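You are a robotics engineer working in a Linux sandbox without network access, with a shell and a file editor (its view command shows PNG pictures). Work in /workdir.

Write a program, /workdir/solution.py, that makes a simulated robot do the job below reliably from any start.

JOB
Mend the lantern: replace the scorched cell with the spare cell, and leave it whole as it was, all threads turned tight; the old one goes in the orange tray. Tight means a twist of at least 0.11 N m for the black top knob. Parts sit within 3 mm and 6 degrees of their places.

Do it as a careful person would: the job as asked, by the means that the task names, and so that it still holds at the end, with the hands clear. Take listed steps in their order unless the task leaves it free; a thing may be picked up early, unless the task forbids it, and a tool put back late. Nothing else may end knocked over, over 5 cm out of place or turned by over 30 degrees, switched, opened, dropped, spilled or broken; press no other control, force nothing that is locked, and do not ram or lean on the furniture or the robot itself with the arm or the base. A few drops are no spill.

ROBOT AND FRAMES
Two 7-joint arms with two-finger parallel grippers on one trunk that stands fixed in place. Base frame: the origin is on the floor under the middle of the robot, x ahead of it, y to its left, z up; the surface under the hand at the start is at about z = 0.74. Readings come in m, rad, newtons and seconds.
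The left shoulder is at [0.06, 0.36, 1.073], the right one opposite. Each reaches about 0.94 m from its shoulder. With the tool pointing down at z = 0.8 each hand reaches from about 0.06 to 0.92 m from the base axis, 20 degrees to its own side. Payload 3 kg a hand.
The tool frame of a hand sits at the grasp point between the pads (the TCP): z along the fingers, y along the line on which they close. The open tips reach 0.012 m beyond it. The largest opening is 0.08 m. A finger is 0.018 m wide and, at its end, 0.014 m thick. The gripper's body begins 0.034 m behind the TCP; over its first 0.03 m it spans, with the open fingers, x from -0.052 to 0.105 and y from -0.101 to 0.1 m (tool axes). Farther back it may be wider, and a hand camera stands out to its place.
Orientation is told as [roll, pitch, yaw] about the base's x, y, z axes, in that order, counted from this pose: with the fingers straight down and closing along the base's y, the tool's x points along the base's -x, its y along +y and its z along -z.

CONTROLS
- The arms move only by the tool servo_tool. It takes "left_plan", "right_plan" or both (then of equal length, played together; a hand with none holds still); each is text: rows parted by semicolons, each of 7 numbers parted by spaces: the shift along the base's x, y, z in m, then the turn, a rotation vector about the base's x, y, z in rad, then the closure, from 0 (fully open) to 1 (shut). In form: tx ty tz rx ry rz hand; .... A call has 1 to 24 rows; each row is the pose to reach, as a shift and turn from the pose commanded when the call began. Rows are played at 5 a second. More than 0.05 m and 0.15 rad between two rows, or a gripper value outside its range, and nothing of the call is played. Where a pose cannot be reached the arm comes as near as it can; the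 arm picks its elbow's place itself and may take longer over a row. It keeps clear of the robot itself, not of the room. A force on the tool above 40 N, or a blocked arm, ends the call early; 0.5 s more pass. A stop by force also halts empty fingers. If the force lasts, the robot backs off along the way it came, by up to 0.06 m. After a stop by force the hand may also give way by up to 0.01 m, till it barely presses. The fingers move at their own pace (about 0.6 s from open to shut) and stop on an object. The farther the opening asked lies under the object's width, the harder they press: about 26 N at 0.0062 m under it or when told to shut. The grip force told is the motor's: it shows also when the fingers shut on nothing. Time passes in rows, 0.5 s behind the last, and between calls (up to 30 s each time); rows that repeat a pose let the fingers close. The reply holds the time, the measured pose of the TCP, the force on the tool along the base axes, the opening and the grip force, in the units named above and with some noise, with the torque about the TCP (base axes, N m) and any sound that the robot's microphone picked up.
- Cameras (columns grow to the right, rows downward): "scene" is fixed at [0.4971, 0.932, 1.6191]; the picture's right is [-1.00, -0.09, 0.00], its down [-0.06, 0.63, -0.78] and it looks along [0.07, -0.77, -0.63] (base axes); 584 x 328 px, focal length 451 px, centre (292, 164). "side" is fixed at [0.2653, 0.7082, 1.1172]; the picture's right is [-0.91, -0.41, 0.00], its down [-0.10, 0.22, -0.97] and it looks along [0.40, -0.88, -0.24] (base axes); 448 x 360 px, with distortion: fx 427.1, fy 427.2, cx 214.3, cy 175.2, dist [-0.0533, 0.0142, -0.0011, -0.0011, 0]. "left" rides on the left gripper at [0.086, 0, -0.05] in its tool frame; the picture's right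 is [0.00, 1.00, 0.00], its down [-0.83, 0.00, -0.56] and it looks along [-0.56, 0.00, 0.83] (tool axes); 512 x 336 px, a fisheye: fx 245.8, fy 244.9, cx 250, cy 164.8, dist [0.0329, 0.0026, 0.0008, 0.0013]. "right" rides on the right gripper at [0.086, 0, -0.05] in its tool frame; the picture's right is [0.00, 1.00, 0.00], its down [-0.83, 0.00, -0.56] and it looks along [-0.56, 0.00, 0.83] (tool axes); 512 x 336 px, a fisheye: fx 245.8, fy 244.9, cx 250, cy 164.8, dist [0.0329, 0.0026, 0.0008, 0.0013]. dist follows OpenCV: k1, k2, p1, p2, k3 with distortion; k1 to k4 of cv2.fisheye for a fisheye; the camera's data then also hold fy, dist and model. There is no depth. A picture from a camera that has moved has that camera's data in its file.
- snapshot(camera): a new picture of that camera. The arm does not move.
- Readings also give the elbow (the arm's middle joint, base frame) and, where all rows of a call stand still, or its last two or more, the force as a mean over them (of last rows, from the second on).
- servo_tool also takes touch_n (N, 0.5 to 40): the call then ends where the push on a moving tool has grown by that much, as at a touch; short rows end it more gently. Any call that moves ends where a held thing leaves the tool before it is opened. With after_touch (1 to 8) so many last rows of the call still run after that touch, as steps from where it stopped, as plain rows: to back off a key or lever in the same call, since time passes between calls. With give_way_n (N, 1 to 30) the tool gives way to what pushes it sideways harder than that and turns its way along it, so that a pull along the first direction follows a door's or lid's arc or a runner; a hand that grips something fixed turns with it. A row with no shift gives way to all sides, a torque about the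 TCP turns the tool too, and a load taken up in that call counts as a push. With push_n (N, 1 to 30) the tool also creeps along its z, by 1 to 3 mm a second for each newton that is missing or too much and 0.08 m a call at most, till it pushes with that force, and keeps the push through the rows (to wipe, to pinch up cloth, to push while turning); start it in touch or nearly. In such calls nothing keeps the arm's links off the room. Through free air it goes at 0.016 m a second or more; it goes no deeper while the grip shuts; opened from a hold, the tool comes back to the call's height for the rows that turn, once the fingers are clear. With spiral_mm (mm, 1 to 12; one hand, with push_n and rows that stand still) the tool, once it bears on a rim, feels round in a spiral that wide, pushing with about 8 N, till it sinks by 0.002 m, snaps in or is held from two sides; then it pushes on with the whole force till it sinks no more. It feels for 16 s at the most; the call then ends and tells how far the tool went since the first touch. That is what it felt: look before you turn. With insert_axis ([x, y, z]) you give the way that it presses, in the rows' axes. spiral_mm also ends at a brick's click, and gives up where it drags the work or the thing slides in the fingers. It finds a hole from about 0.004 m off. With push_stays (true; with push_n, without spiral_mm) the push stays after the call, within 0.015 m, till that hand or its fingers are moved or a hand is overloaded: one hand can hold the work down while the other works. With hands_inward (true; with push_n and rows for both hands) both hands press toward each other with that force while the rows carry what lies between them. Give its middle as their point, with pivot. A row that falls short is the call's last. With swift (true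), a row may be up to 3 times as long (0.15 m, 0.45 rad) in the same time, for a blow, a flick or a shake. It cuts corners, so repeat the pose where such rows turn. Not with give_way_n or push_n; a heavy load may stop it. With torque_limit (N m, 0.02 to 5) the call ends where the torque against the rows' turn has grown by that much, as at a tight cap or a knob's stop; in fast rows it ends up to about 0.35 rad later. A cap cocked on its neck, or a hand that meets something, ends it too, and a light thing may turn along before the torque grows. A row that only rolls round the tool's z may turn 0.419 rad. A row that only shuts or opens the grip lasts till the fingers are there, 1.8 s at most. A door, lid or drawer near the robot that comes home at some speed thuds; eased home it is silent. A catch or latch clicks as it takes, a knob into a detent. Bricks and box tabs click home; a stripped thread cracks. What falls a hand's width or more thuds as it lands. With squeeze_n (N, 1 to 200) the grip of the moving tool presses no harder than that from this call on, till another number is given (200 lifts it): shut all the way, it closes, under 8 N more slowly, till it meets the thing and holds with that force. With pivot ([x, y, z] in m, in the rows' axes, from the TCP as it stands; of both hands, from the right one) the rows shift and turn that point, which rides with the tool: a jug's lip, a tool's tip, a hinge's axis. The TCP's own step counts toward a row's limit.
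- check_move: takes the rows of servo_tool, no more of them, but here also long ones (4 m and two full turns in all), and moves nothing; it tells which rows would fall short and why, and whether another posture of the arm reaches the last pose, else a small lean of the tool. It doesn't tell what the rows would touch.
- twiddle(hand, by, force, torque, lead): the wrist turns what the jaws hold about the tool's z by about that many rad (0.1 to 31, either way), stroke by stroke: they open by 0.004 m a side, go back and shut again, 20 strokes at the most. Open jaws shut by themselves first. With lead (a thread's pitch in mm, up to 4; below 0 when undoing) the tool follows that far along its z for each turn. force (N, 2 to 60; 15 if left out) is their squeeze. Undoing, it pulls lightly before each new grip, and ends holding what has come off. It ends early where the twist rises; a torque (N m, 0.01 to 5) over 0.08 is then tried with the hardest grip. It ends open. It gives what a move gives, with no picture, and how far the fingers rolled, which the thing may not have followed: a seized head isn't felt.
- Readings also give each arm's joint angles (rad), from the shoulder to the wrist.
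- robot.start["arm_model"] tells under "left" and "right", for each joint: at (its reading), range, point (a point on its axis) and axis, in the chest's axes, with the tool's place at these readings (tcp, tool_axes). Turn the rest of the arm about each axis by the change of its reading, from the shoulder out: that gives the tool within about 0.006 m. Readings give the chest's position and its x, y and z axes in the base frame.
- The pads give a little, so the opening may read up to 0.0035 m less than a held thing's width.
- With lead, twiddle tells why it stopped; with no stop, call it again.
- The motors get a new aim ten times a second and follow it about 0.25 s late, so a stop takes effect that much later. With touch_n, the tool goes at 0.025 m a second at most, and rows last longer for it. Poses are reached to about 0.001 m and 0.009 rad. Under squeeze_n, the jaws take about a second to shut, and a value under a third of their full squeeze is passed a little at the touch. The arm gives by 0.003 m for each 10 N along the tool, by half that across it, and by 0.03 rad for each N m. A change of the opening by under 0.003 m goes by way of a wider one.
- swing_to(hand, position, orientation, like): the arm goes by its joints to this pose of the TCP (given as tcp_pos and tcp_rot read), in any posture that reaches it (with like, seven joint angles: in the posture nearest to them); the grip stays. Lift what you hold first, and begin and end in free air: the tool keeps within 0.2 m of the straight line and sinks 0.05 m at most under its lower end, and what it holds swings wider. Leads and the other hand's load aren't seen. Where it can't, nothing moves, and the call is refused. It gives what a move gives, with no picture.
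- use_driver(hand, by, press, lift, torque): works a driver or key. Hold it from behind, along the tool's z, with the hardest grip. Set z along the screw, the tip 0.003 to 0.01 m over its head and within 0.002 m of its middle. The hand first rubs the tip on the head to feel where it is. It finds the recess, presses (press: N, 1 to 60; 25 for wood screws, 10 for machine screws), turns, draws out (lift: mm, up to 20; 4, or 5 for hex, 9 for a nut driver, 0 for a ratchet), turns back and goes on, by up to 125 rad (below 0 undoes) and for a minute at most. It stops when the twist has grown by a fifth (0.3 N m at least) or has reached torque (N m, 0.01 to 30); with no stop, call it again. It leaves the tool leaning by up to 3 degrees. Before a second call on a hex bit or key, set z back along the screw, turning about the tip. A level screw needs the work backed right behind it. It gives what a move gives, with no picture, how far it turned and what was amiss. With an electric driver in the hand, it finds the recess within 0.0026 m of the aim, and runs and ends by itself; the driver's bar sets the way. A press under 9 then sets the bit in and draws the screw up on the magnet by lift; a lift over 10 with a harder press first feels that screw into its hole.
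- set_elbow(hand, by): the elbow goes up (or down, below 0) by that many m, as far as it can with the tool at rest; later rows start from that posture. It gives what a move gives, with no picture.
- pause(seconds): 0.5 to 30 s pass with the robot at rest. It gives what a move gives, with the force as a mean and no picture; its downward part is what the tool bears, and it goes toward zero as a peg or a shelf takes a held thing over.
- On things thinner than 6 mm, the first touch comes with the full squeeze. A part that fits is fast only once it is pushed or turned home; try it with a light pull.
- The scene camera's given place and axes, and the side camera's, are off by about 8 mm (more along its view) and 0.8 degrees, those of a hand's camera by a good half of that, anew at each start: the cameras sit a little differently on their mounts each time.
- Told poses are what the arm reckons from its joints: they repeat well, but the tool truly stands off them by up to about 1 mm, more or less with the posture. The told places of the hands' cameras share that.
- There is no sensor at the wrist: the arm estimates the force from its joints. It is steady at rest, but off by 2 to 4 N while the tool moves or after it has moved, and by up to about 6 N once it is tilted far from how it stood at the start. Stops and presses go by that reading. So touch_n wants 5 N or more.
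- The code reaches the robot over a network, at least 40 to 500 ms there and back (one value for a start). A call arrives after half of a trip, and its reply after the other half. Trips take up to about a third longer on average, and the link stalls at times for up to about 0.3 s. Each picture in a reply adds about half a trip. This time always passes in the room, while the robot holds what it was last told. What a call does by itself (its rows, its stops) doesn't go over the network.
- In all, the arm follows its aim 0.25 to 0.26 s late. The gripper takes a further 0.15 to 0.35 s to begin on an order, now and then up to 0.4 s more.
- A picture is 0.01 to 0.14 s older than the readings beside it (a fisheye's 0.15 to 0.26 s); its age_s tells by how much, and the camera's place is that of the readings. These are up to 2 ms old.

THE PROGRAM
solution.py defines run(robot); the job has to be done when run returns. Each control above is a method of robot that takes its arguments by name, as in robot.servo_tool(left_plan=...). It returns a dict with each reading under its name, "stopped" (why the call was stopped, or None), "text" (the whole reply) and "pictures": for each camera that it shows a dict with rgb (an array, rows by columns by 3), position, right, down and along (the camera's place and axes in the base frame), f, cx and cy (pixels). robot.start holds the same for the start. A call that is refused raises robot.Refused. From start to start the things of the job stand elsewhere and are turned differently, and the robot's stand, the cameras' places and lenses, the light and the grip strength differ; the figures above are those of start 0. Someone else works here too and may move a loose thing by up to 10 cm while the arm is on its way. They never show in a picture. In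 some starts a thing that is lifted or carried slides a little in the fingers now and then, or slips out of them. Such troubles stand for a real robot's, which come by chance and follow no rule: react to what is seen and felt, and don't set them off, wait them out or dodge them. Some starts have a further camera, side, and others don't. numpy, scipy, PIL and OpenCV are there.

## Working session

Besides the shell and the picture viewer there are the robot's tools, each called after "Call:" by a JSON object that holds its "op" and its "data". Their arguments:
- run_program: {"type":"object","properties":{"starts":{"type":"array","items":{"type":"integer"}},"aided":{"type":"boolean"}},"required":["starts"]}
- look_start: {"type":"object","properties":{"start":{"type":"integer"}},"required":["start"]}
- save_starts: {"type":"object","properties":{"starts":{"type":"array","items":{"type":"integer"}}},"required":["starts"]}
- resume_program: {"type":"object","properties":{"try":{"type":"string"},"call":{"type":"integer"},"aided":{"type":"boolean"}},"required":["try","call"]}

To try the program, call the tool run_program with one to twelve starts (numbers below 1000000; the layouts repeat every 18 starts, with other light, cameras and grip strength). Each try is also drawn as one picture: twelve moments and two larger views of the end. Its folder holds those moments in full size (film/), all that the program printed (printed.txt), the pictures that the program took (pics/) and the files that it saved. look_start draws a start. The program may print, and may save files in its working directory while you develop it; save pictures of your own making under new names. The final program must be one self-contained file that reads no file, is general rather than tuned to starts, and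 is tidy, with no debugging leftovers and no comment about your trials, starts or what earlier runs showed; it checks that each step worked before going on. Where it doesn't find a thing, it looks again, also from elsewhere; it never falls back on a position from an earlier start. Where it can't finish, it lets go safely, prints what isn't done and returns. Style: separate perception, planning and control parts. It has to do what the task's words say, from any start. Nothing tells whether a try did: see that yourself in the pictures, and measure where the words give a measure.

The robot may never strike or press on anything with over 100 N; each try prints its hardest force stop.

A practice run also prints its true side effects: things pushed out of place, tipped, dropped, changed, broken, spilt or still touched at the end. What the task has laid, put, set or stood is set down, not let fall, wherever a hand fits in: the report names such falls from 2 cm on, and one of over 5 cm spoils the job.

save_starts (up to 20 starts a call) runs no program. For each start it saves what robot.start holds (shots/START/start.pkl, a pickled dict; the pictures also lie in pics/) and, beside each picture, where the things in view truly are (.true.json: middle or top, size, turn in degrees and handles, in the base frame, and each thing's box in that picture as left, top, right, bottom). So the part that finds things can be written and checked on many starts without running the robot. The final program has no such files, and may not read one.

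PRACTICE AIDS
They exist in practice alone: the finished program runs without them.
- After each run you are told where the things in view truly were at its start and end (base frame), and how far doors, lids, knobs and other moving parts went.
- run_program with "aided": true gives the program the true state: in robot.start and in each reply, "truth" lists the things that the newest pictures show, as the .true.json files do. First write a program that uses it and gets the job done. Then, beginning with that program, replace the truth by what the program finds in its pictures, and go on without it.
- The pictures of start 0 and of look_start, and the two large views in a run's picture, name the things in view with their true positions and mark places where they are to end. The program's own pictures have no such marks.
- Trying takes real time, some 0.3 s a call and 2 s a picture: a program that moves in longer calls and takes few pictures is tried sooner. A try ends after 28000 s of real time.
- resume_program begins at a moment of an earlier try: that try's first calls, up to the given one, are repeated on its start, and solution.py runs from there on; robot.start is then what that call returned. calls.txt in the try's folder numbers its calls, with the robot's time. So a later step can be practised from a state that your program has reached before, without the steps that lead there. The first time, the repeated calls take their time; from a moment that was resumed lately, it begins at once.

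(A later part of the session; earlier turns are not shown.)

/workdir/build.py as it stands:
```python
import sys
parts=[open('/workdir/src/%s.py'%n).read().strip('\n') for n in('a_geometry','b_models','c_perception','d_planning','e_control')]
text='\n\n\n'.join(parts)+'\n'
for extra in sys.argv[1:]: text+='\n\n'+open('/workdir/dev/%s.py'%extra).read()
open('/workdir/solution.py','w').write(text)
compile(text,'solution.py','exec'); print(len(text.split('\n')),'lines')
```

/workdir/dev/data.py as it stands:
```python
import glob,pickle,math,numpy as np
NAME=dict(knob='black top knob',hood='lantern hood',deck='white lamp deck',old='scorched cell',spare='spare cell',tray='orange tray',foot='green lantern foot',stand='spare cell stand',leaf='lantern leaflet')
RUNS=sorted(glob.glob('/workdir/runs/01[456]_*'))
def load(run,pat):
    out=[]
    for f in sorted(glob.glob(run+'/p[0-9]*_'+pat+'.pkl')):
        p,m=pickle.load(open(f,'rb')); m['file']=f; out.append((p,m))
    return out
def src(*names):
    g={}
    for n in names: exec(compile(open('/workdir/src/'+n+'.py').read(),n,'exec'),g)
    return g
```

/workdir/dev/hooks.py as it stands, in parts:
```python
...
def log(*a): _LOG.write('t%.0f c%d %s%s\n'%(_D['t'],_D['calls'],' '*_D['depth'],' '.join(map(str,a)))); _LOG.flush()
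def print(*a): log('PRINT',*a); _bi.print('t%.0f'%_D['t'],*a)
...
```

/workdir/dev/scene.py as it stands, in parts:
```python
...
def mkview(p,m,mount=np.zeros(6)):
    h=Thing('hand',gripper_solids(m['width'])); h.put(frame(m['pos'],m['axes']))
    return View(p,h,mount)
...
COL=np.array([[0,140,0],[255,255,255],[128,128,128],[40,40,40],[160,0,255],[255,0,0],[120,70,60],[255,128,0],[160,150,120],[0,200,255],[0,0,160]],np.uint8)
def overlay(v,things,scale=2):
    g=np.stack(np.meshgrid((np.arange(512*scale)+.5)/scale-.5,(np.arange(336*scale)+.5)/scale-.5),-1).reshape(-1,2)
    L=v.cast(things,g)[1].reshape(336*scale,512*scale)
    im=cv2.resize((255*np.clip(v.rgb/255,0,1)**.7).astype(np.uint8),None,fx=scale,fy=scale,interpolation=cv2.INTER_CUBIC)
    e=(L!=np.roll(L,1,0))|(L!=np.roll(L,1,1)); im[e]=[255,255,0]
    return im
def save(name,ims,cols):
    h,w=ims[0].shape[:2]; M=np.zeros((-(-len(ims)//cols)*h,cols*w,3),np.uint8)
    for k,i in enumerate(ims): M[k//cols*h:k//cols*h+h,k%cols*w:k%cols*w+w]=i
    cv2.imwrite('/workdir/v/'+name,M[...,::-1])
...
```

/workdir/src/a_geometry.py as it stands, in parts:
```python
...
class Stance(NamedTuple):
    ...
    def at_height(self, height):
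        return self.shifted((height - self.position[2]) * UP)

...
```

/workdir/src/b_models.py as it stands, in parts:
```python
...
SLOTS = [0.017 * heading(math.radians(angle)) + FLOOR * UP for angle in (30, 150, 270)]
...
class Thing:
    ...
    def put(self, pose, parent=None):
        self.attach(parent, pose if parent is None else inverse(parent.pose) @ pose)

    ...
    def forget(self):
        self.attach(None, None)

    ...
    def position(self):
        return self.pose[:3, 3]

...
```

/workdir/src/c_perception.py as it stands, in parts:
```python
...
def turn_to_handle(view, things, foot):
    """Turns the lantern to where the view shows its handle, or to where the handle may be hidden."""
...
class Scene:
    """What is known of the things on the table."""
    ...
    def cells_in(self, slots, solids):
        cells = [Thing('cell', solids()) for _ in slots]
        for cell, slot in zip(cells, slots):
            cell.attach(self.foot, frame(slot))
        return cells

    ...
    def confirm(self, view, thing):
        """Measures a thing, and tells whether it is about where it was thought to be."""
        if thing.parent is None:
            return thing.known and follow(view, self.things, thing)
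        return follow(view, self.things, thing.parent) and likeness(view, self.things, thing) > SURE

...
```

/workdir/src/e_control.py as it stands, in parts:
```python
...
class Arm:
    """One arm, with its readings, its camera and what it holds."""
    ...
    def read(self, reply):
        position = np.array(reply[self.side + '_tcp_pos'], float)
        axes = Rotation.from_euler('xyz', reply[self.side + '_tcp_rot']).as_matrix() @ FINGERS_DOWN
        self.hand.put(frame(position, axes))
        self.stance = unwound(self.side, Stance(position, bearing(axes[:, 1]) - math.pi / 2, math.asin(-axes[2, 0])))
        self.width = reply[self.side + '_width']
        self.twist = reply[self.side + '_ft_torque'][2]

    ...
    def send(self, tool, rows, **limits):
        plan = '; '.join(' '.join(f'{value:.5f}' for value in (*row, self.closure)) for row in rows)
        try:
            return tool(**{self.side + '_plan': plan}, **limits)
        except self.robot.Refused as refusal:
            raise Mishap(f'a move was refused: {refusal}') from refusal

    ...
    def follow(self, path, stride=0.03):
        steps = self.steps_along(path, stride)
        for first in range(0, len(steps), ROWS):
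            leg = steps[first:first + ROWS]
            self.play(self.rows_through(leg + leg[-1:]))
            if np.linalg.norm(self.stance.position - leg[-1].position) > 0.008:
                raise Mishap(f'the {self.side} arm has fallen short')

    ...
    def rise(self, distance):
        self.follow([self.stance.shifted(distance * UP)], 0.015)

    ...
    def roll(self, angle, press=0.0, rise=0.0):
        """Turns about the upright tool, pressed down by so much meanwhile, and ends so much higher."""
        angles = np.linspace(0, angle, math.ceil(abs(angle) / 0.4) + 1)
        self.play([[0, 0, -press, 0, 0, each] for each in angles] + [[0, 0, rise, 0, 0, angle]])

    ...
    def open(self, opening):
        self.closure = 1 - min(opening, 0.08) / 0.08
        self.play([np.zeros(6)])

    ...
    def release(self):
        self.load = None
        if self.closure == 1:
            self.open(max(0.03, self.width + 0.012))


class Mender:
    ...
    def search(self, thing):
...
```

View /workdir/runs/018_start15/film.png

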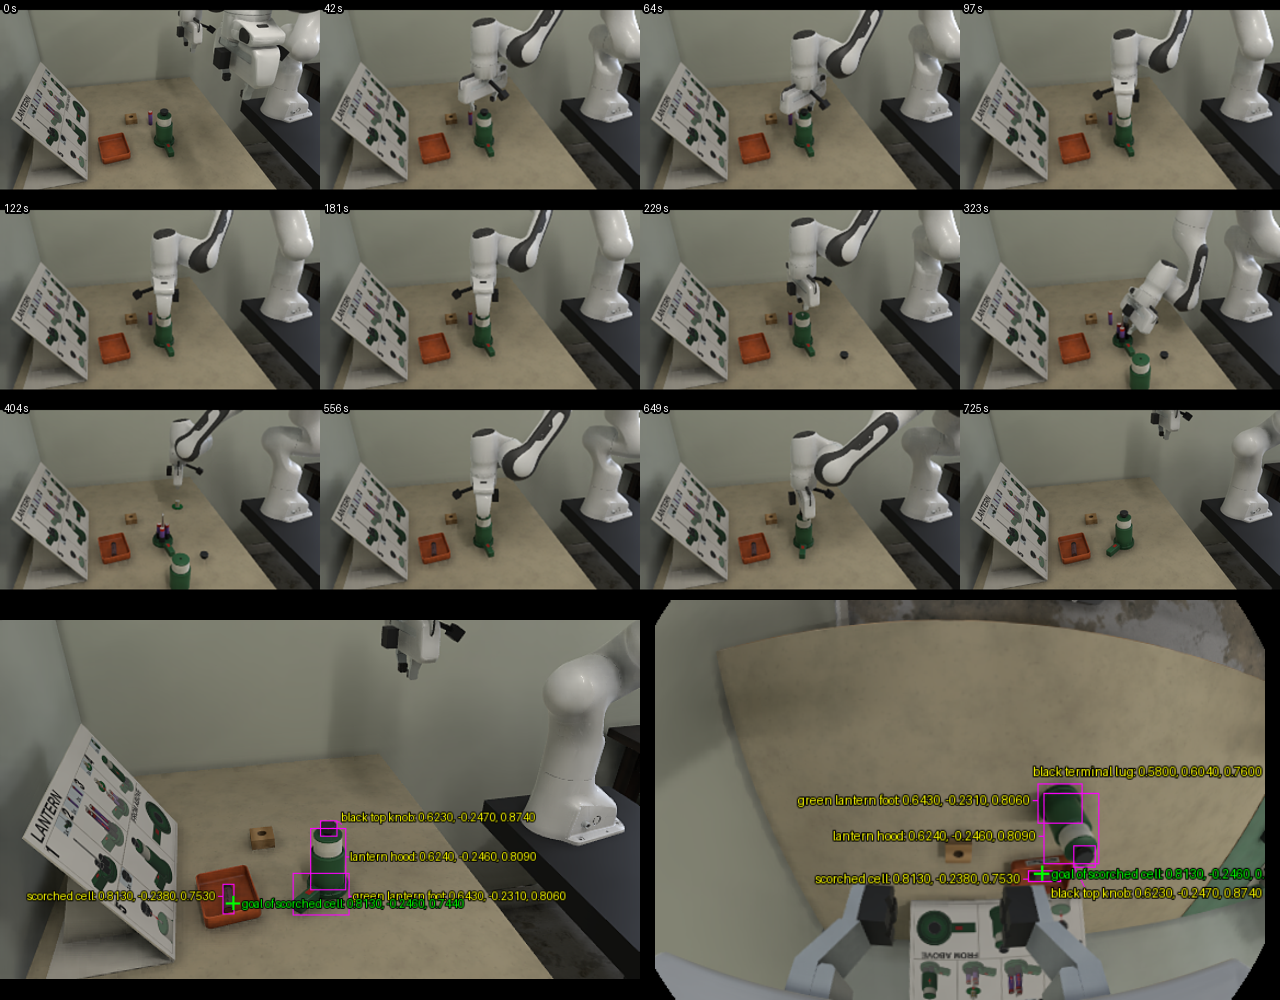

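```bash
cd /workdir && cat > dev/brief.py <<'EOF'
import sys,re
for d in sys.argv[1:]:
    print('==',d); L=open(d+'/log.txt').read().split('\n'); w=[]; mode=''
    for l in L:
        m=re.search(r'watch_lantern -> (\S+) undone(\S+) Tz(\S+) F\[.*?, .*?, (.*?)\]',l)
        if m:
            y=re.search(r'y(\S+)/(\S+) cpu',l)
            w.append('%.2f%s'%(float(m[1]),'(u%s T%s F%s)'%(m[2],m[3],m[4]) if mode=='t' else '')); last=y and y[2]
            continue
        if re.search(r'look p|grip |fit_held True|lower |approach|check .*-> True|  ! stopped in row \d+ \(\w+ hand\): the force on the tool changed| pick | insert | park ',l): continue
        if w: print('     ',' '.join(w),'yaw',last); w=[]
        if 'tighten' in l: mode='t'
        if 'straighten' in l: mode=''
        print(l[:210])
EOF
python dev/brief.py runs/018_start15 runs/018_start0 runs/018_start9 runs/018_start4
```

```text
== runs/018_start15
t0 c0 survey
t10 c7  calibrate
t40 c28 survey -> None mount[ 1.2 -0.7 -6.   1.8  1.4 -7.7] spare[0.1 -0.5 0.5] tray[1. -1.] foot[0.7 0.1] y-55/-86 cpu5.5
t40 c28 take_off knob
t61 c43   unscrew
      1.00 0.00 -0.00 0.00 0.00 0.00 -0.00 0.00 0.01 0.00 0.00 0.00 -0.00 0.00 0.02 0.00 0.01 -0.00 0.01 0.00 -0.00 0.00 0.03 0.00 -0.00 0.00 yaw -80
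t207 c156    comes_off -> True  cpu0.3
t226 c168 take_off hood
t262 c192 take_off lamp deck
t299 c217 identify
t303 c220 dispose
t346 c248 put_in spare cell
t392 c278 put_in lamp deck
t439 c307 put_in hood
t491 c344 screw_on
      -0.10 0.00 -0.01 -0.00 -0.00 -0.00 -0.01 -0.00 -0.08 -0.00 -0.00 -0.00 -0.01 -0.00 -0.15 -0.00 -0.04 0.00 yaw -101
t644 c449  tighten
      -0.07(u2.37 T0.18 F-2.1) -0.00(u2.37 T-0.06 F1.9) -0.00(u2.23 T-0.03 F5.6) 0.00(u2.07 T0.27 F4.8) -0.00(u1.92 T-0.07 F5.9) 0.00(u1.77 T0.03 F5.9) -0.00(u1.62 T-0.18 F5.6) -0.00(u1.47 T0.02 F5.7) 0.00(u1.32 T-0.16 F5.6) -0.00(u1.17 T-0.10 F6.3) -0.00(u1.03 T0.03 F7.2) yaw -106
t669 c478  tighten
      -0.01(u1.04 T0.10 F-2.1) -0.00(u1.04 T-0.08 F-0.5) 0.00(u0.89 T0.06 F6.7) -0.00(u0.74 T0.24 F6.8) -0.00(u0.59 T0.11 F6.8) -0.01(u0.45 T0.18 F5.7) -0.11(u0.41 T0.16 F5.5) yaw -114
t691 c500   mean_twist -> 0.1020  cpu0.0
      -0.08(u0.34 T0.31 F6.1) yaw -118
t697 c507   mean_twist -> 0.1920  cpu0.0
t701 c509 straighten
      -0.00 -0.00 -0.38 yaw -140
t710 c519 inspect
t710 c519  search hood
t714 c522  search hood -> None old[2.5 -1.8 -4.5] tilt90/90 tray[1. 1.] foot[0.7 0.9] y-0/-140 cpu0.4
t714 c522  search knob
t716 c525  search knob -> None old[2.5 -1.8 -4.5] tilt90/90 tray[1. 1.] foot[0.7 1. ] y-0/-140 cpu0.4
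t716 c525  search scorched cell
t719 c528  search scorched cell -> None old[1.6 -3.7 -4.4] tilt90/90 tray[0. -1.] foot[0.7 1. ] y-0/-140 cpu0.3
t719 c528  dispose
t719 c528 retire
t725 c530 PRINT The lantern is mended.

== runs/018_start0
t0 c0 survey
t8 c7  calibrate
t35 c28 survey -> None mount[-4.1  0.5  4.3  0.  -0.8  0.1] spare[-0.5 -1.5 0.5] tray[1. -2.] foot[-0.6 -0.8] y24/-142 cpu5.5
t35 c28 take_off knob
t53 c40   unscrew
      -0.00 -0.38 0.00 0.00 0.00 -0.00 0.00 0.00 -0.00 -0.00 0.00 0.01 -0.01 0.00 -0.02 0.00 -0.01 0.00 -0.00 0.00 -0.00 0.00 0.04 0.01 yaw -140
t183 c145    comes_off -> True  cpu0.3
t204 c157 take_off hood
t236 c179 take_off lamp deck
t269 c201 identify
t273 c204 dispose
t277 c205   calibrate
t347 c252 put_in spare cell
t399 c285 put_in lamp deck
t444 c313 put_in hood
t493 c349 screw_on
      0.00 -0.00 -0.07 -0.00 -0.04 -0.01 -0.06 -0.01 0.09 -0.01 0.03 -0.01 -0.01 -0.01 -0.01 0.00 -0.05 -0.01 yaw -150
t644 c459  tighten
      0.00(u2.30 T-0.05 F-1.4) -0.03(u2.33 T-0.04 F-1.6) -0.01(u2.19 T-0.04 F6.6) 0.00(u2.04 T-0.08 F5.6) 0.00(u1.88 T-0.05 F6.4) 0.00(u1.73 T0.06 F5.5) -0.00(u1.58 T0.00 F6.7) 0.00(u1.43 T-0.08 F7.2) -0.00(u1.28 T-0.06 F5.7) 0.00(u1.12 T-0.06 F4.4) -0.00(u0.98 T-0.03 F5.8) yaw -152
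t668 c487  tighten
      0.00(u0.98 T0.01 F-0.3) -0.01(u0.98 T0.04 F-0.3) -0.00(u0.84 T-0.02 F8.3) 0.00(u0.68 T-0.02 F7.4) 0.00(u0.53 T0.12 F8.3) -0.00(u0.38 T0.11 F8.6) -0.00(u0.23 T0.15 F4.4) -0.02(u0.11 T0.13 F3.7) -0.01(u-0.03 T0.16 F4.0) -0.12(u-0.06 T0.11 F5.2) yaw -161
t695 c518   mean_twist -> -0.0200  cpu0.0
      -0.07(u-0.14 T0.15 F4.9) yaw -166
t701 c525   mean_twist -> 0.0420  cpu0.0
t702 c526  tighten
      -0.00(u-0.13 T-0.01 F-1.8) -0.01(u-0.12 T0.04 F-2.4) -0.07(u-0.20 T0.29 F4.8) 0.00(u-0.35 T0.19 F3.8) -0.11(u-0.39 T0.08 F3.0) yaw -176
t721 c547   mean_twist -> 0.0020  cpu0.0
      -0.12(u-0.42 T0.01 F2.8) yaw 177
t728 c554   mean_twist -> -0.0400  cpu0.0
      -0.13(u-0.45 T0.12 F3.8) yaw 169
t734 c561   mean_twist -> 0.0200  cpu0.0
      -0.14(u-0.46 T0.08 F4.8) yaw 162
t740 c568   mean_twist -> -0.0340  cpu0.0
      -0.13(u-0.48 T0.22 F4.5) yaw 154
t747 c575   mean_twist -> 0.0700  cpu0.0
      -0.12(u-0.51 T0.20 F4.3) yaw 147
t753 c582   mean_twist -> -0.0280  cpu0.0
      -0.14(u-0.52 T0.17 F5.0) yaw 139
t760 c589   mean_twist -> 0.0840  cpu0.0
t761 c590  tighten
      -0.00(u-0.52 T0.03 F-1.4) -0.00(u-0.52 T-0.07 F-1.7) -0.07(u-0.60 T0.24 F6.7) -0.02(u-0.73 T0.08 F4.4) yaw 134
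t777 c606   mean_twist -> 0.0480  cpu0.0
      -0.10(u-0.78 T0.17 F4.1) yaw 129
t783 c613   mean_twist -> -0.0100  cpu0.0
      -0.13(u-0.80 T0.09 F5.1) yaw 121
t790 c620   mean_twist -> 0.0460  cpu0.0
      -0.13(u-0.82 T0.18 F4.4) yaw 114
t796 c627   mean_twist -> 0.0400  cpu0.0
      -0.14(u-0.83 T0.14 F5.2) yaw 106
t802 c634   mean_twist -> -0.0060  cpu0.0
      -0.14(u-0.84 T0.12 F3.6) yaw 98
t809 c641   mean_twist -> 0.0180  cpu0.0
      -0.14(u-0.85 T-0.01 F4.5) yaw 90
t815 c648   mean_twist -> -0.1020  cpu0.0
      -0.15(u-0.85 T0.10 F4.6) yaw 81
t822 c655   mean_twist -> 0.0480  cpu0.0
t823 c656  tighten
      0.00(u-0.85 T0.06 F-1.0) 0.01(u-0.86 T-0.02 F-0.9) -0.02(u-0.99 T0.16 F6.1) -0.13(u-1.02 T0.18 F6.3) yaw 73
t838 c672   mean_twist -> 0.0680  cpu0.0
      -0.14(u-1.03 T0.31 F6.7) yaw 66
t845 c679   mean_twist -> 0.1080  cpu0.0
      -0.13(u-1.05 T0.14 F6.8) yaw 58
t851 c686   mean_twist -> 0.0700  cpu0.0
      -0.15(u-1.06 T0.15 F6.3) yaw 50
t858 c693   mean_twist -> 0.0460  cpu0.0
      -0.14(u-1.06 T0.12 F5.3) yaw 42
t864 c700   mean_twist -> 0.0600  cpu0.0
      -0.14(u-1.07 T0.19 F5.9) yaw 33
t870 c707   mean_twist -> 0.0640  cpu0.0
      -0.14(u-1.08 T0.27 F4.5) yaw 25
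t877 c714   mean_twist -> 0.1420  cpu0.0
      -0.14(u-1.09 T0.25 F4.5) yaw 17
t883 c721   mean_twist -> 0.1120  cpu0.0
t885 c722  tighten
      -0.00(u-1.09 T0.08 F-1.0) 0.01(u-1.09 T0.02 F-0.9) -0.09(u-1.16 T0.23 F2.3) yaw 13
t900 c737   mean_twist -> 0.0900  cpu0.0
      -0.12(u-1.19 T0.28 F1.9) yaw 6
t906 c744   mean_twist -> 0.1800  cpu0.0
t908 c746 straighten
      -0.00 0.01 -1.00 -0.00 -0.00 -1.00 yaw -109
t927 c766 inspect
t927 c766  search hood
t932 c769  search hood -> None old[1.  4. -4.2] tilt90/90 foot[-0.4 0.3] y-1/-109 cpu0.4
t932 c769  search knob
t933 c772  search knob -> None old[1.  4. -4.2] tilt90/90 foot[-0.7 0.1] y-1/-109 cpu0.4
t937 c773  search scorched cell
t941 c776  search scorched cell -> None old[1.5 0.2 -4.6] tilt90/90 tray[4. -1.] foot[-0.7 0.1] y-1/-109 cpu0.3
t941 c776  dispose
t941 c776 retire
t948 c778 PRINT The lantern is mended.

== runs/018_start9
t0 c0 survey
t9 c7  calibrate
t37 c28 survey -> None mount[-4.8  3.  -7.2  5.4 -5.5 -2.4] spare[-0.4 -1.1 0.5] tray[-1. -2.] foot[0.1 -0.9] y-80/-59 cpu5.5
t37 c28 take_off knob
t55 c40   unscrew
      1.39 0.01 -0.00 0.00 -0.00 -0.00 0.00 0.00 -0.00 0.01 0.00 0.00 0.02 0.01 0.00 0.00 0.01 0.00 0.01 0.00 0.05 0.00 0.00 0.01 0.02 0.00 -0.00 -0.01 yaw -51
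t201 c158    comes_off -> True  cpu0.3
t220 c170 take_off hood
t258 c198 take_off lamp deck
t291 c220 identify
t295 c223 dispose
t335 c249 put_in spare cell
t384 c284 put_in lamp deck
t433 c318 put_in hood
t483 c354 screw_on
      -0.11 -0.01 -0.04 -0.00 -0.01 -0.00 0.01 -0.01 -0.00 -0.01 -0.00 -0.00 -0.06 -0.00 -0.02 -0.00 -0.06 -0.00 yaw -69
t633 c463  tighten
      0.01(u2.29 T0.06 F1.0) 0.00(u2.29 T0.13 F0.8) -0.00(u2.14 T0.11 F4.4) 0.00(u1.99 T0.01 F5.7) -0.00(u1.84 T0.05 F3.7) 0.00(u1.69 T0.01 F4.4) 0.00(u1.54 T0.17 F4.3) -0.00(u1.40 T0.14 F5.1) -0.00(u1.25 T0.15 F5.0) 0.00(u1.09 T0.23 F4.6) -0.00(u0.95 T0.21 F5.0) yaw -70
t655 c489  tighten
      0.00(u0.95 T0.18 F1.4) -0.01(u0.95 T0.02 F1.5) -0.06(u0.86 T0.07 F3.9) -0.01(u0.72 T0.11 F4.6) -0.00(u0.57 T0.20 F3.5) -0.00(u0.43 T0.27 F4.1) -0.08(u0.35 T0.29 F5.1) yaw -78
t676 c511   mean_twist -> 0.1360  cpu0.0
      -0.11(u0.31 T0.19 F4.8) yaw -84
t683 c518   mean_twist -> 0.1400  cpu0.0
      -0.09(u0.25 T0.33 F3.6) yaw -90
t689 c525   mean_twist -> 0.1920  cpu0.0
t692 c527 straighten
      -0.00 -0.01 -0.86 yaw -140
t700 c537 inspect
t700 c537  search hood
t705 c540  search hood -> None old[-1.  1.6 -4.8] tilt90/90 tray[1. 1.] foot[1. -2.4] y1/-140 cpu0.4
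t705 c540  search knob
t707 c543  search knob -> None old[-1.  1.6 -4.8] tilt90/90 tray[1. 1.] foot[0.8 -2.3] y1/-140 cpu0.4
t707 c543  search scorched cell
t710 c546  search scorched cell -> None old[-0.8 0.2 -4.8] tilt90/90 tray[1. -0.] foot[0.8 -0.9] y1/-140 cpu0.4
t710 c546  dispose
t710 c546 retire
t717 c548 PRINT The lantern is mended.

== runs/018_start4
t0 c0 survey
t10 c7  calibrate
t40 c28 survey -> None mount[-3.6 -2.8 -0.7  4.7  3.9  3.8] spare[0.6 1.5 0.5] tray[0. 2.] foot[0. 0.6] y0/-113 cpu5.7
t40 c28 take_off knob
t59 c38   unscrew
      -0.00 -0.00 0.00 -0.00 0.00 -0.00 -0.01 -0.00 0.00 0.00 -0.01 0.00 0.00 -0.00 -0.00 0.00 0.00 -0.01 0.00 -0.00 0.07 -0.00 -0.00 -0.00 yaw -110
t212 c151    comes_off -> True  cpu0.3
t232 c163 take_off hood
t270 c186 take_off lamp deck
t308 c210 identify
t312 c213 dispose
t316 c214   calibrate
t394 c259 put_in spare cell
t475 c304 PRINT Trouble: the spare cell has slipped out of the fingers.
t476 c305 put_in spare cell
t476 c305  search spare cell
t480 c308  search spare cell -> None knob[0.1 -0.1 -0.1] hood[0.  0.2 -0.1] deck[-0.1 0.5 0.2] old[0.2 6.2 -4.2] tilt90/90 spare[-0.3 -0.1 0.5] foot[-0.7 0.1] y1/-110 cpu0.6
t531 c345 put_in lamp deck
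t580 c375 put_in hood
t630 c405 screw_on
      -0.01 -0.00 -0.01 0.00 -0.04 0.00 -0.11 0.00 -0.03 0.00 -0.01 0.00 -0.04 0.00 -0.01 0.00 -0.03 0.00 yaw -125
t788 c505  tighten
      0.00(u2.30 T-0.05 F3.2) -0.00(u2.30 T0.19 F2.8) 0.01(u2.15 T0.09 F8.8) 0.00(u2.00 T0.11 F7.3) -0.01(u1.85 T0.12 F7.5) 0.00(u1.70 T0.20 F7.4) -0.00(u1.55 T0.25 F6.6) -0.01(u1.41 T0.28 F7.7) -0.06(u1.32 T0.14 F7.5) 0.06(u1.11 T0.11 F5.4) 0.00(u0.96 T0.27 F6.2) yaw -126
t814 c531  tighten
      0.00(u0.96 T0.18 F0.5) -0.00(u0.97 T0.07 F2.1) 0.00(u0.81 T0.22 F8.2) -0.00(u0.66 T0.17 F7.8) -0.02(u0.53 T0.40 F5.5) -0.15(u0.53 T0.26 F5.9) yaw -127
t836 c552   mean_twist -> 0.1480  cpu0.0
      0.14(u0.24 T0.35 F6.0) yaw -128
t842 c556 straighten
      -0.01 -0.00 0.26 yaw -113
t852 c567 inspect
t852 c567  search hood
t860 c571  search hood -> None old[-1.1 3.1 -4.4] tilt90/90 tray[0. 2.] foot[-0.8 0.2] y-0/-113 cpu0.4
t860 c571  search knob
t862 c574  search knob -> None old[-1.1 3.1 -4.4] tilt90/90 foot[-0.5 0.5] y-0/-113 cpu0.3
t867 c575  search scorched cell
t872 c578  search scorched cell -> None old[2.2 -1.5 -4.3] tilt90/90 tray[4. -2.] foot[-0.5 0.5] y-0/-113 cpu0.3
t872 c578  dispose
t872 c578 retire
t878 c580 PRINT The lantern is mended.
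```

```bash
cd /workdir && sed -n '446,450p' runs/018_start15/calls.txt | cut -c1-200; cat > dev/x1.py <<'EOF'
def run(robot):
    LOG=open('log.txt','w')
    def log(*a): LOG.write(' '.join(map(str,a))+'\n'); LOG.flush()
    arm=Arm(robot,'right'); arm.closure=1
    last={}
    def play(rows,**k):
        o=arm.send(robot.servo_tool,rows,**k); arm.read(o); last['o']=o; return o
    def truth():
        t=robot.snapshot(camera='right')['truth']; t=t['things'] if isinstance(t,dict) else t
        d={a['name']:a for a in t}; k=d.get('black top knob',{}); f=d.get('green lantern foot',{}); h=d.get('lantern hood',{})
        return 'hand %.1f knob %s foot %s hood %s rel %s z %.1f'%(math.degrees(arm.stance.yaw),k.get('yaw'),f.get('yaw'),h.get('yaw'),(k.get('yaw',0)-f.get('yaw',0))%360,1e3*arm.stance.position[2])
    def regrip(yaw):
        arm.release(); arm.roll(yaw-arm.stance.yaw)
        arm.follow([arm.stance.at_height(0.8797)]); arm.open(0)
    log(truth())
    log('pause',[robot.pause(seconds=2)['right_ft_torque'][2] for _ in range(8)])
    log('still',[play(np.zeros((8,6)))['right_ft_torque'][2] for _ in range(8)])
    arm.rise(-.0035)
    for lim in(.08,.08,.12,.12,.15,.15):
        y=arm.stance.yaw; o=play([[0,0,0,0,0,-.05*i] for i in range(1,10)],torque_limit=lim); log('free limit',lim,(o['stopped'] or '')[:150],'%.2f'%(arm.stance.yaw-y),arm.twist,truth())
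    regrip(0.5); arm.rise(-.0035)
    for i in range(16):
        o=play([[0,0,0,0,0,-.15]]); log('A',arm.twist,o['right_wrist_force'][2],truth())
    for press in(.0035,.0055,.0075,.0095):
        regrip(0.3); log('open base',[play(np.zeros((1,6)))['right_ft_torque'][2] for _ in range(4)],last['o']['right_wrist_force'][2]); arm.rise(-press)
        for i in range(6):
            o=play([[0,0,0,0,0,-.15]]); log('P',press,arm.twist,o['right_wrist_force'][2],truth(),[l for l in o['text'].split('\n') if 'crack' in l or 'sound' in l])
    arm.release()
EOF
python build.py x1
```

```text
446 639.2 s servo_tool
447 640.0 s servo_tool
448 641.2 s servo_tool
449 643.6 s servo_tool
450 644.9 s servo_tool
1811 lines
```

Call:
{"op": "resume_program", "data": {"try": "018_start15", "call": 448, "aided": true}}

```text
start 15: the program crashed; ended at 740 s after 90 calls; force stops 1, the hardest at 40 N; side effects: none; picture: runs/019_start15/film.png
truly, at the start (base frame, m): green lantern foot middle [0.618, -0.232, 0.806], turned -86.0 degrees; spare cell middle [0.651, -0.385, 0.772], turned 28.0 degrees; lantern hood middle [0.62, -0.258, 0.809], turned -86.0 degrees; black top knob middle [0.62, -0.258, 0.874], turned -86.0 degrees; scrap top [0.813, -0.246, 0.744], turned -83.0 degrees; spare cell stand middle [0.73, -0.426, 0.752], turned -90.0 degrees
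truly, at the end (base frame, m): green lantern foot middle [0.646, -0.24, 0.806], turned -148.0 degrees; spare cell middle [0.616, -0.239, 0.786], turned -59.0 degrees; lantern hood middle [0.625, -0.253, 0.809], turned -148.0 degrees; black top knob middle [0.624, -0.254, 0.874], turned -17.0 degrees; scorched cell middle [0.813, -0.238, 0.753], turned 179.0 degrees; scrap top [0.813, -0.246, 0.744], turned -83.0 degrees; orange tray middle [0.813, -0.246, 0.754], turned -83.0 degrees; spare cell stand middle [0.73, -0.426, 0.752], turned -90.0 degrees; lantern leaflet middle [1.005, -0.323, 0.873], turned -88.0 degrees; copper link middle [0.505, 0.6, 0.745], turned -90.0 degrees; black terminal lug middle [0.58, 0.604, 0.76], turned -90.0 degrees
Traceback (most recent call last):
  File "solution.py", line 1807, in run
    regrip(0.3); log('open base',[play(np.zeros((1,6)))['right_ft_torque'][2] for _ in range(4)],last['o']['right_wrist_force'][2]); arm.rise(-press)
    ~~~~~~^^^^^
  File "solution.py", line 1795, in regrip
    arm.release(); arm.roll(yaw-arm.stance.yaw)
                   ~~~~~~~~^^^^^^^^^^^^^^^^^^^^
  File "solution.py", line 1332, in roll
    self.play([[0, 0, -press, 0, 0, each] for each in angles] + [[0, 0, rise, 0, 0, angle]])
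    ~~~~~~~~~^^^^^^^^^^^^^^^^^^^^^^^^^^^^^^^^^^^^^^^^^^^^^^^^^^^^^^^^^^^^^^^^^^^^^^^^^^^^^^^
  File "solution.py", line 1279, in play
    raise Mishap(stopped)
<run_path>.Mishap: stopped in row 5 (right hand): the force on the tool passed its limit at 40 N (the readings are from after the stop); the commanded pose is now the measured one
```

```bash
cd /workdir && cat runs/019_start15/log.txt | cut -c1-300
```

```text
hand 167.4 knob -69.0 foot -101.0 hood -102.0 rel 32.0 z 879.6
pause [-0.07, -0.08, -0.04, -0.03, -0.03, -0.02, -0.06, -0.07]
still [-0.09, -0.13, -0.11, -0.09, -0.1, -0.09, -0.09, -0.07]
free limit 0.08 stopped in row 7 (right hand): the torque grew by the amount asked; the commanded pose is now the measured one -0.28 0.01 hand 151.1 knob -85.0 foot -101.0 hood -102.0 rel 16.0 z 879.3
free limit 0.08 stopped in row 3 (right hand): the torque grew by the amount asked; the commanded pose is now the measured one -0.05 0.12 hand 148.3 knob -88.0 foot -101.0 hood -102.0 rel 13.0 z 879.3
free limit 0.12  -0.45 0.14 hand 122.7 knob -114.0 foot -101.0 hood -102.0 rel 347.0 z 879.2
free limit 0.12  -0.45 0.05 hand 96.8 knob -140.0 foot -101.0 hood -102.0 rel 321.0 z 879.1
free limit 0.15 stopped in row 9 (right hand): the torque grew by the amount asked; the commanded pose is now the measured one -0.42 0.15 hand 72.6 knob -164.0 foot -101.0 hood -102.0 rel 297.0 z 879.1
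free limit 0.15  -0.45 0.12 hand 46.8 knob 170.0 foot -101.0 hood -102.0 rel 271.0 z 879.2
A 0.05 5.7 hand 20.2 knob 162.0 foot -101.0 hood -102.0 rel 263.0 z 879.3
A 0.14 6.5 hand 11.7 knob 154.0 foot -101.0 hood -102.0 rel 255.0 z 879.3
A 0.1 6.1 hand 2.9 knob 145.0 foot -101.0 hood -102.0 rel 246.0 z 879.2
A 0.12 7.7 hand -5.6 knob 136.0 foot -101.0 hood -102.0 rel 237.0 z 879.2
A 0.0 5.4 hand -14.0 knob 128.0 foot -101.0 hood -102.0 rel 229.0 z 879.2
A 0.08 5.7 hand -23.0 knob 119.0 foot -101.0 hood -102.0 rel 220.0 z 879.2
A 0.01 7.1 hand -31.3 knob 111.0 foot -101.0 hood -102.0 rel 212.0 z 879.1
A 0.05 7.1 hand -39.8 knob 102.0 foot -101.0 hood -102.0 rel 203.0 z 879.1
A 0.04 6.9 hand -48.3 knob 93.0 foot -101.0 hood -102.0 rel 194.0 z 879.1
A 0.1 6.4 hand -57.1 knob 85.0 foot -101.0 hood -102.0 rel 186.0 z 879.1
A -0.11 6.6 hand -65.6 knob 76.0 foot -101.0 hood -102.0 rel 177.0 z 879.1
A -0.07 6.2 hand -74.2 knob 68.0 foot -101.0 hood -102.0 rel 169.0 z 879.0
A 0.13 8.5 hand -82.5 knob 59.0 foot -101.0 hood -102.0 rel 160.0 z 879.0
A 0.26 5.9 hand -91.0 knob 51.0 foot -102.0 hood -102.0 rel 153.0 z 878.8
A 0.42 6.8 hand -99.4 knob 42.0 foot -102.0 hood -102.0 rel 144.0 z 878.8
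A 0.23 7.3 hand -108.0 knob 34.0 foot -104.0 hood -105.0 rel 138.0 z 878.8
open base [-0.04, -0.01, 0.04, 0.05] -2.0
P 0.0035 0.5 4.9 hand 8.5 knob 26.0 foot -111.0 hood -111.0 rel 137.0 z 879.2 []
P 0.0035 0.03 5.6 hand -0.1 knob 17.0 foot -118.0 hood -119.0 rel 135.0 z 879.1 []
P 0.0035 0.07 5.7 hand -8.9 knob 9.0 foot -125.0 hood -126.0 rel 134.0 z 879.0 []
P 0.0035 0.15 3.9 hand -17.2 knob 0.0 foot -133.0 hood -133.0 rel 133.0 z 878.8 []
P 0.0035 0.18 6.6 hand -25.7 knob -8.0 foot -140.0 hood -140.0 rel 132.0 z 878.8 []
P 0.0035 0.31 4.8 hand -34.6 knob -17.0 foot -148.0 hood -148.0 rel 131.0 z 878.6 []
```

```bash
cd /workdir && python - <<'EOF'
s=open('dev/x1.py').read()
i=s.index("    log(truth())")
s=s[:i]+'''    def step(a): return play([[0,0,0,0,0,a]]*5)
    log(truth())
    arm.roll(-3.0,0.001); regrip(1.0); arm.rise(-.0035)
    for i in range(15):
        o=step(-.15); T=arm.twist; log('A',T,robot.pause(seconds=2)['right_ft_torque'][2],o['right_wrist_force'][2],truth())
    arm.rise(.0035)
    for press in(.0035,.0055,.0075,.0095):
        regrip(0.3); arm.rise(-press); log('base',[robot.pause(seconds=2)['right_ft_torque'][2] for _ in range(2)],last['o']['right_wrist_force'][2])
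        for i in range(4):
            o=step(-.15); T=arm.twist; log('P',press,T,robot.pause(seconds=2)['right_ft_torque'][2],o['right_wrist_force'][2],truth(),[l for l in o['text'].split('\\n') if 'crack' in l or 'sound' in l])
        arm.rise(press)
    arm.release()
    for i in range(4):
        o=step(-.15); T=arm.twist; log('open',T,robot.pause(seconds=2)['right_ft_torque'][2])
'''
open('dev/x1.py','w').write(s)
EOF
python build.py x1
```

```text
1811 lines
```

Call:
{"op": "resume_program", "data": {"try": "018_start15", "call": 448, "aided": true}}

```text
start 15: the program crashed; ended at 819 s after 118 calls; force stops 0; side effects: ln knob is still touched; picture: runs/020_start15/film.png
truly, at the start (base frame, m): green lantern foot middle [0.618, -0.232, 0.806], turned -86.0 degrees; spare cell middle [0.651, -0.385, 0.772], turned 28.0 degrees; lantern hood middle [0.62, -0.258, 0.809], turned -86.0 degrees; black top knob middle [0.62, -0.258, 0.874], turned -86.0 degrees; scrap top [0.813, -0.246, 0.744], turned -83.0 degrees; spare cell stand middle [0.73, -0.426, 0.752], turned -90.0 degrees
truly, at the end (base frame, m): green lantern foot middle [0.649, -0.26, 0.806], turned 163.0 degrees; lantern hood middle [0.625, -0.252, 0.809], turned 162.0 degrees; black top knob middle [0.624, -0.252, 0.874], turned -84.0 degrees; scorched cell middle [0.813, -0.238, 0.753], turned 179.0 degrees; scrap top [0.813, -0.246, 0.744], turned -83.0 degrees; orange tray middle [0.813, -0.246, 0.754], turned -83.0 degrees; spare cell stand middle [0.73, -0.426, 0.752], turned -90.0 degrees; lantern leaflet middle [1.005, -0.323, 0.873], turned -88.0 degrees; copper link middle [0.505, 0.6, 0.745], turned -90.0 degrees; black terminal lug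 middle [0.58, 0.604, 0.76], turned -90.0 degrees
Traceback (most recent call last):
  File "solution.py", line 1804, in run
    regrip(0.3); arm.rise(-press); log('base',[robot.pause(seconds=2)['right_ft_torque'][2] for _ in range(2)],last['o']['right_wrist_force'][2])
                 ~~~~~~~~^^^^^^^^
  File "solution.py", line 1317, in rise
    self.follow([self.stance.shifted(distance * UP)], 0.015)
    ~~~~~~~~~~~^^^^^^^^^^^^^^^^^^^^^^^^^^^^^^^^^^^^^^^^^^^^^
  File "solution.py", line 1304, in follow
    raise Mishap(f'the {self.side} arm has fallen short')
<run_path>.Mishap: the right arm has fallen short
```

```bash
cd /workdir && cat runs/020_start15/log.txt | cut -c1-300
```

```text
hand 167.4 knob -69.0 foot -101.0 hood -102.0 rel 32.0 z 879.6
A 0.07 0.09 9.2 hand 48.9 knob 111.0 foot -105.0 hood -105.0 rel 216.0 z 879.7
A 0.03 -0.02 5.5 hand 39.9 knob 102.0 foot -105.0 hood -105.0 rel 207.0 z 879.7
A -0.08 -0.1 7.4 hand 31.6 knob 94.0 foot -105.0 hood -105.0 rel 199.0 z 879.7
A -0.13 -0.07 6.6 hand 23.1 knob 85.0 foot -105.0 hood -105.0 rel 190.0 z 879.6
A 0.08 0.05 6.0 hand 14.3 knob 76.0 foot -105.0 hood -105.0 rel 181.0 z 879.6
A 0.08 0.05 6.2 hand 5.8 knob 68.0 foot -105.0 hood -105.0 rel 173.0 z 879.6
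A 0.11 0.08 7.3 hand -2.9 knob 59.0 foot -105.0 hood -105.0 rel 164.0 z 879.6
A 0.23 0.18 6.2 hand -11.3 knob 51.0 foot -106.0 hood -106.0 rel 157.0 z 879.6
A 0.27 0.22 7.5 hand -19.8 knob 42.0 foot -106.0 hood -107.0 rel 148.0 z 879.6
A 0.11 0.14 6.1 hand -28.4 knob 34.0 foot -106.0 hood -107.0 rel 140.0 z 879.6
A 0.33 0.24 5.6 hand -37.0 knob 26.0 foot -110.0 hood -111.0 rel 136.0 z 879.5
A 0.11 0.04 6.9 hand -45.8 knob 19.0 foot -114.0 hood -115.0 rel 133.0 z 879.4
A 0.3 0.31 8.1 hand -54.2 knob 17.0 foot -117.0 hood -117.0 rel 134.0 z 879.2
A 0.31 0.17 7.2 hand -62.6 knob 12.0 foot -120.0 hood -121.0 rel 132.0 z 878.9
A -0.03 -0.12 7.3 hand -71.6 knob 4.0 foot -128.0 hood -128.0 rel 132.0 z 878.8
base [0.09, 0.09] 7.3
P 0.0035 0.15 -0.02 3.6 hand 8.9 knob -4.0 foot -133.0 hood -133.0 rel 129.0 z 878.6 []
P 0.0035 0.27 0.15 4.8 hand 0.6 knob -12.0 foot -139.0 hood -140.0 rel 127.0 z 878.7 []
P 0.0035 0.06 -0.02 6.3 hand -8.4 knob -21.0 foot -148.0 hood -148.0 rel 127.0 z 878.4 []
P 0.0035 0.26 0.12 5.8 hand -16.9 knob -29.0 foot -156.0 hood -156.0 rel 127.0 z 878.4 []
base [0.04, 0.09] 5.8
P 0.0055 0.24 0.17 10.5 hand 9.0 knob -34.0 foot -159.0 hood -160.0 rel 125.0 z 879.5 []
P 0.0055 0.05 0.07 9.5 hand 0.5 knob -42.0 foot -166.0 hood -166.0 rel 124.0 z 879.3 []
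P 0.0055 0.25 0.12 10.2 hand -8.0 knob -50.0 foot -172.0 hood -173.0 rel 122.0 z 879.3 []
P 0.0055 0.32 0.2 10.1 hand -16.4 knob -59.0 foot -179.0 hood -179.0 rel 120.0 z 879.2 []
base [-0.08, -0.12] 10.1
P 0.0075 0.32 0.14 13.1 hand 9.2 knob -63.0 foot 177.0 hood 177.0 rel 120.0 z 879.0 []
P 0.0075 0.25 0.17 13.9 hand 0.5 knob -70.0 foot 174.0 hood 174.0 rel 116.0 z 878.8 []
P 0.0075 0.34 0.19 11.5 hand -8.0 knob -77.0 foot 170.0 hood 169.0 rel 113.0 z 878.5 []
P 0.0075 0.46 0.22 11.9 hand -16.5 knob -84.0 foot 163.0 hood 163.0 rel 113.0 z 878.2 []
```

```bash
cd /workdir && grep -B1 "watch_lantern" runs/018_start4/log.txt | grep -v "^--" | tail -44 | sed 's/ knob\[.*foot/ foot/; s/ old\[.*foot/ foot/' | cut -c1-140 | paste - - | cut -c1-220
```

```text
t782 c502    look p115 right S(0.6764 -0.1627 0.8806 y175 l-0)	t782 c502  watch_lantern -> 0.0012 undone4.71 Tz0.23 F[-1.6, 0.0, 2.2] foot[-0.3 0.6] y0/-125 cpu0.2
t789 c507     look p116 right S(0.6769 -0.1637 0.8789 y36 l0)	t789 c507   watch_lantern -> 0.0000 undone2.30 Tz-0.05 F[-0.5, -0.1, 3.2] foot[-0.5 0.6] y0/-125 cpu0.2
t792 c509     look p117 right S(0.6767 -0.1635 0.8787 y200 l0)	t792 c509   watch_lantern -> -0.0035 undone2.30 Tz0.19 F[0.0, 0.2, 2.8] foot[-0.7 -0. ] y-0/-125 cpu0.3
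t797 c514     look p118 right S(0.6768 -0.1638 0.8797 y191 l-0)	t797 c514   watch_lantern -> 0.0050 undone2.15 Tz0.09 F[-1.6, 1.9, 8.8] foot[-0.2 0.1] y0/-125 cpu0.3
t799 c516     look p119 right S(0.6769 -0.1642 0.8798 y183 l-0)	t799 c516   watch_lantern -> 0.0029 undone2.00 Tz0.11 F[-1.7, 0.8, 7.3] foot[-0.1 -0. ] y0/-125 cpu0.3
t801 c518     look p120 right S(0.6768 -0.1638 0.8796 y174 l-0)	t801 c518   watch_lantern -> -0.0084 undone1.85 Tz0.12 F[-1.8, 2.9, 7.5] foot[-0.2 0.2] y-0/-125 cpu0.3
t803 c520     look p121 right S(0.6769 -0.1637 0.8796 y166 l-0)	t803 c520   watch_lantern -> 0.0009 undone1.70 Tz0.20 F[-1.3, 0.8, 7.4] foot[0.1 0.2] y-0/-125 cpu0.3
t805 c522     look p122 right S(0.6768 -0.1641 0.8797 y157 l-0)	t805 c522   watch_lantern -> -0.0018 undone1.55 Tz0.25 F[-0.6, 1.6, 6.6] foot[0.2 0.7] y1/-126 cpu0.3
t807 c524     look p123 right S(0.6770 -0.1638 0.8795 y148 l-0)	t807 c524   watch_lantern -> -0.0063 undone1.41 Tz0.28 F[-2.0, 0.4, 7.7] foot[0.1 -0.1] y1/-126 cpu0.3
t809 c526     look p124 right S(0.6770 -0.1638 0.8795 y140 l-0)	t809 c526   watch_lantern -> -0.0618 undone1.32 Tz0.14 F[-0.3, 2.9, 7.5] foot[0.2 0.7] y-3/-126 cpu0.3
t810 c528     look p125 right S(0.6771 -0.1637 0.8794 y131 l-0)	t810 c528   watch_lantern -> 0.0593 undone1.11 Tz0.11 F[0.5, -0.2, 5.4] foot[0.3 0.7] y0/-126 cpu0.3
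t812 c530     look p126 right S(0.6772 -0.1638 0.8794 y123 l-0)	t812 c530   watch_lantern -> 0.0001 undone0.96 Tz0.27 F[-3.4, 2.4, 6.2] foot[0.7 0.8] y0/-126 cpu0.3
t816 c533     look p127 right S(0.6763 -0.1644 0.8796 y123 l0)	t816 c533   watch_lantern -> 0.0002 undone0.96 Tz0.18 F[-1.5, -0.4, 0.5] foot[0.4 0.5] y0/-126 cpu0.3
t818 c535     look p128 right S(0.6767 -0.1650 0.8803 y200 l0)	t818 c535   watch_lantern -> -0.0024 undone0.97 Tz0.07 F[-0.4, 0.3, 2.1] foot[0.3 0.7] y0/-126 cpu0.3
t824 c541     look p129 right S(0.6767 -0.1640 0.8786 y192 l-0)	t824 c541   watch_lantern -> 0.0041 undone0.81 Tz0.22 F[-3.0, -1.0, 8.2] foot[-0.3 0.5] y1/-126 cpu0.3
t826 c543     look p130 right S(0.6767 -0.1643 0.8786 y183 l-0)	t826 c543   watch_lantern -> -0.0002 undone0.66 Tz0.17 F[-4.2, -2.1, 7.8] foot[-0.5 0.6] y0/-126 cpu0.3
t828 c545     look p131 right S(0.6773 -0.1642 0.8785 y175 l-0)	t828 c545   watch_lantern -> -0.0156 undone0.53 Tz0.40 F[-0.6, 1.2, 5.5] foot[0.4 0.2] y1/-127 cpu0.3
t830 c547     look p132 right S(0.6771 -0.1641 0.8783 y166 l-0)	t830 c547   watch_lantern -> -0.1486 undone0.53 Tz0.26 F[-2.7, 1.2, 5.9] foot[0.3 -0.1] y-8/-127 cpu0.3
t837 c554     look p133 right S(0.6775 -0.1640 0.8782 y158 l-0)	t837 c554   watch_lantern -> 0.1375 undone0.24 Tz0.35 F[-2.4, 0.9, 6.0] foot[-0. -0.1] y1/-128 cpu0.3
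t842 c557    look p134 right S(0.6768 -0.1649 0.8792 y157 l0)	t842 c557  watch_lantern -> -0.0089 undone0.25 Tz0.22 F[-1.2, -0.5, 1.5] foot[-0.3 0.6] y0/-128 cpu0.3
t844 c559    look p135 right S(0.6768 -0.1650 0.8792 y161 l-0)	t844 c559  watch_lantern -> -0.0019 undone0.25 Tz0.21 F[-0.3, 1.1, 3.5] foot[-0.6 0.6] y0/-128 cpu0.3
t852 c567    look p136 right S(0.6766 -0.1664 0.8797 y176 l-0)	t852 c567  watch_lantern -> 0.2569 undone0.24 Tz0.25 F[-0.3, -1.4, 2.5] foot[-0.2 0.6] y0/-113 cpu0.3
```

```bash
cd /workdir && cat >> dev/scene.py <<'EOF'
def replay(run,n):
    """view and scene as they were when picture n was taken"""
    p,m=pickle.load(open('/workdir/runs/%s/p%03d_v.pkl'%(run,n),'rb'))
    v=mkview(p,m,np.zeros(6) if m['mount'] is None else m['mount']); S=Scene()
    if m['seat'] is not None:
        S.old.seat=S.spare.seat=m['seat']; S.cells=S.cells_in([s for s in SLOTS if np.linalg.norm(s-m['seat'])>.001],good_cell_solids)
    for k in('foot','tray','knob','hood','deck','old','spare'):
        pose,par=m['state'][k]; t=getattr(S,k)
        if pose is None:
            if not(par=='lantern' and not S.foot.known): t.forget()
        else: t.put(pose,{None:None,'lantern':S.foot,'tray':S.tray,'hand':v.hand}[par])
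    return v,S,m
EOF
cd dev && cat > t11.py <<'EOF'
from scene import *
ims=[]
for n in(124,131,132,133):
    v,S,m=replay('018_start4',n); y=S.foot.yaw
    turn_to_handle(v,S.things,S.foot); y1=S.foot.yaw; S.confirm(v,S.foot); print(n,np.degrees([y,y1,S.foot.yaw]).round(1))
    ims.append(overlay(v,S.things,1))
    ims.append(COL[np.argmax(v.colours,0)])
save('a.png',ims,2)
EOF
python t11.py
```

```text
124 [-125.5 -135.5 -129. ]
131 [-125.5 -135.5 -126.4]
132 [-126.4 -136.4 -134.9]
133 [-134.9 -134.9 -127. ]
```

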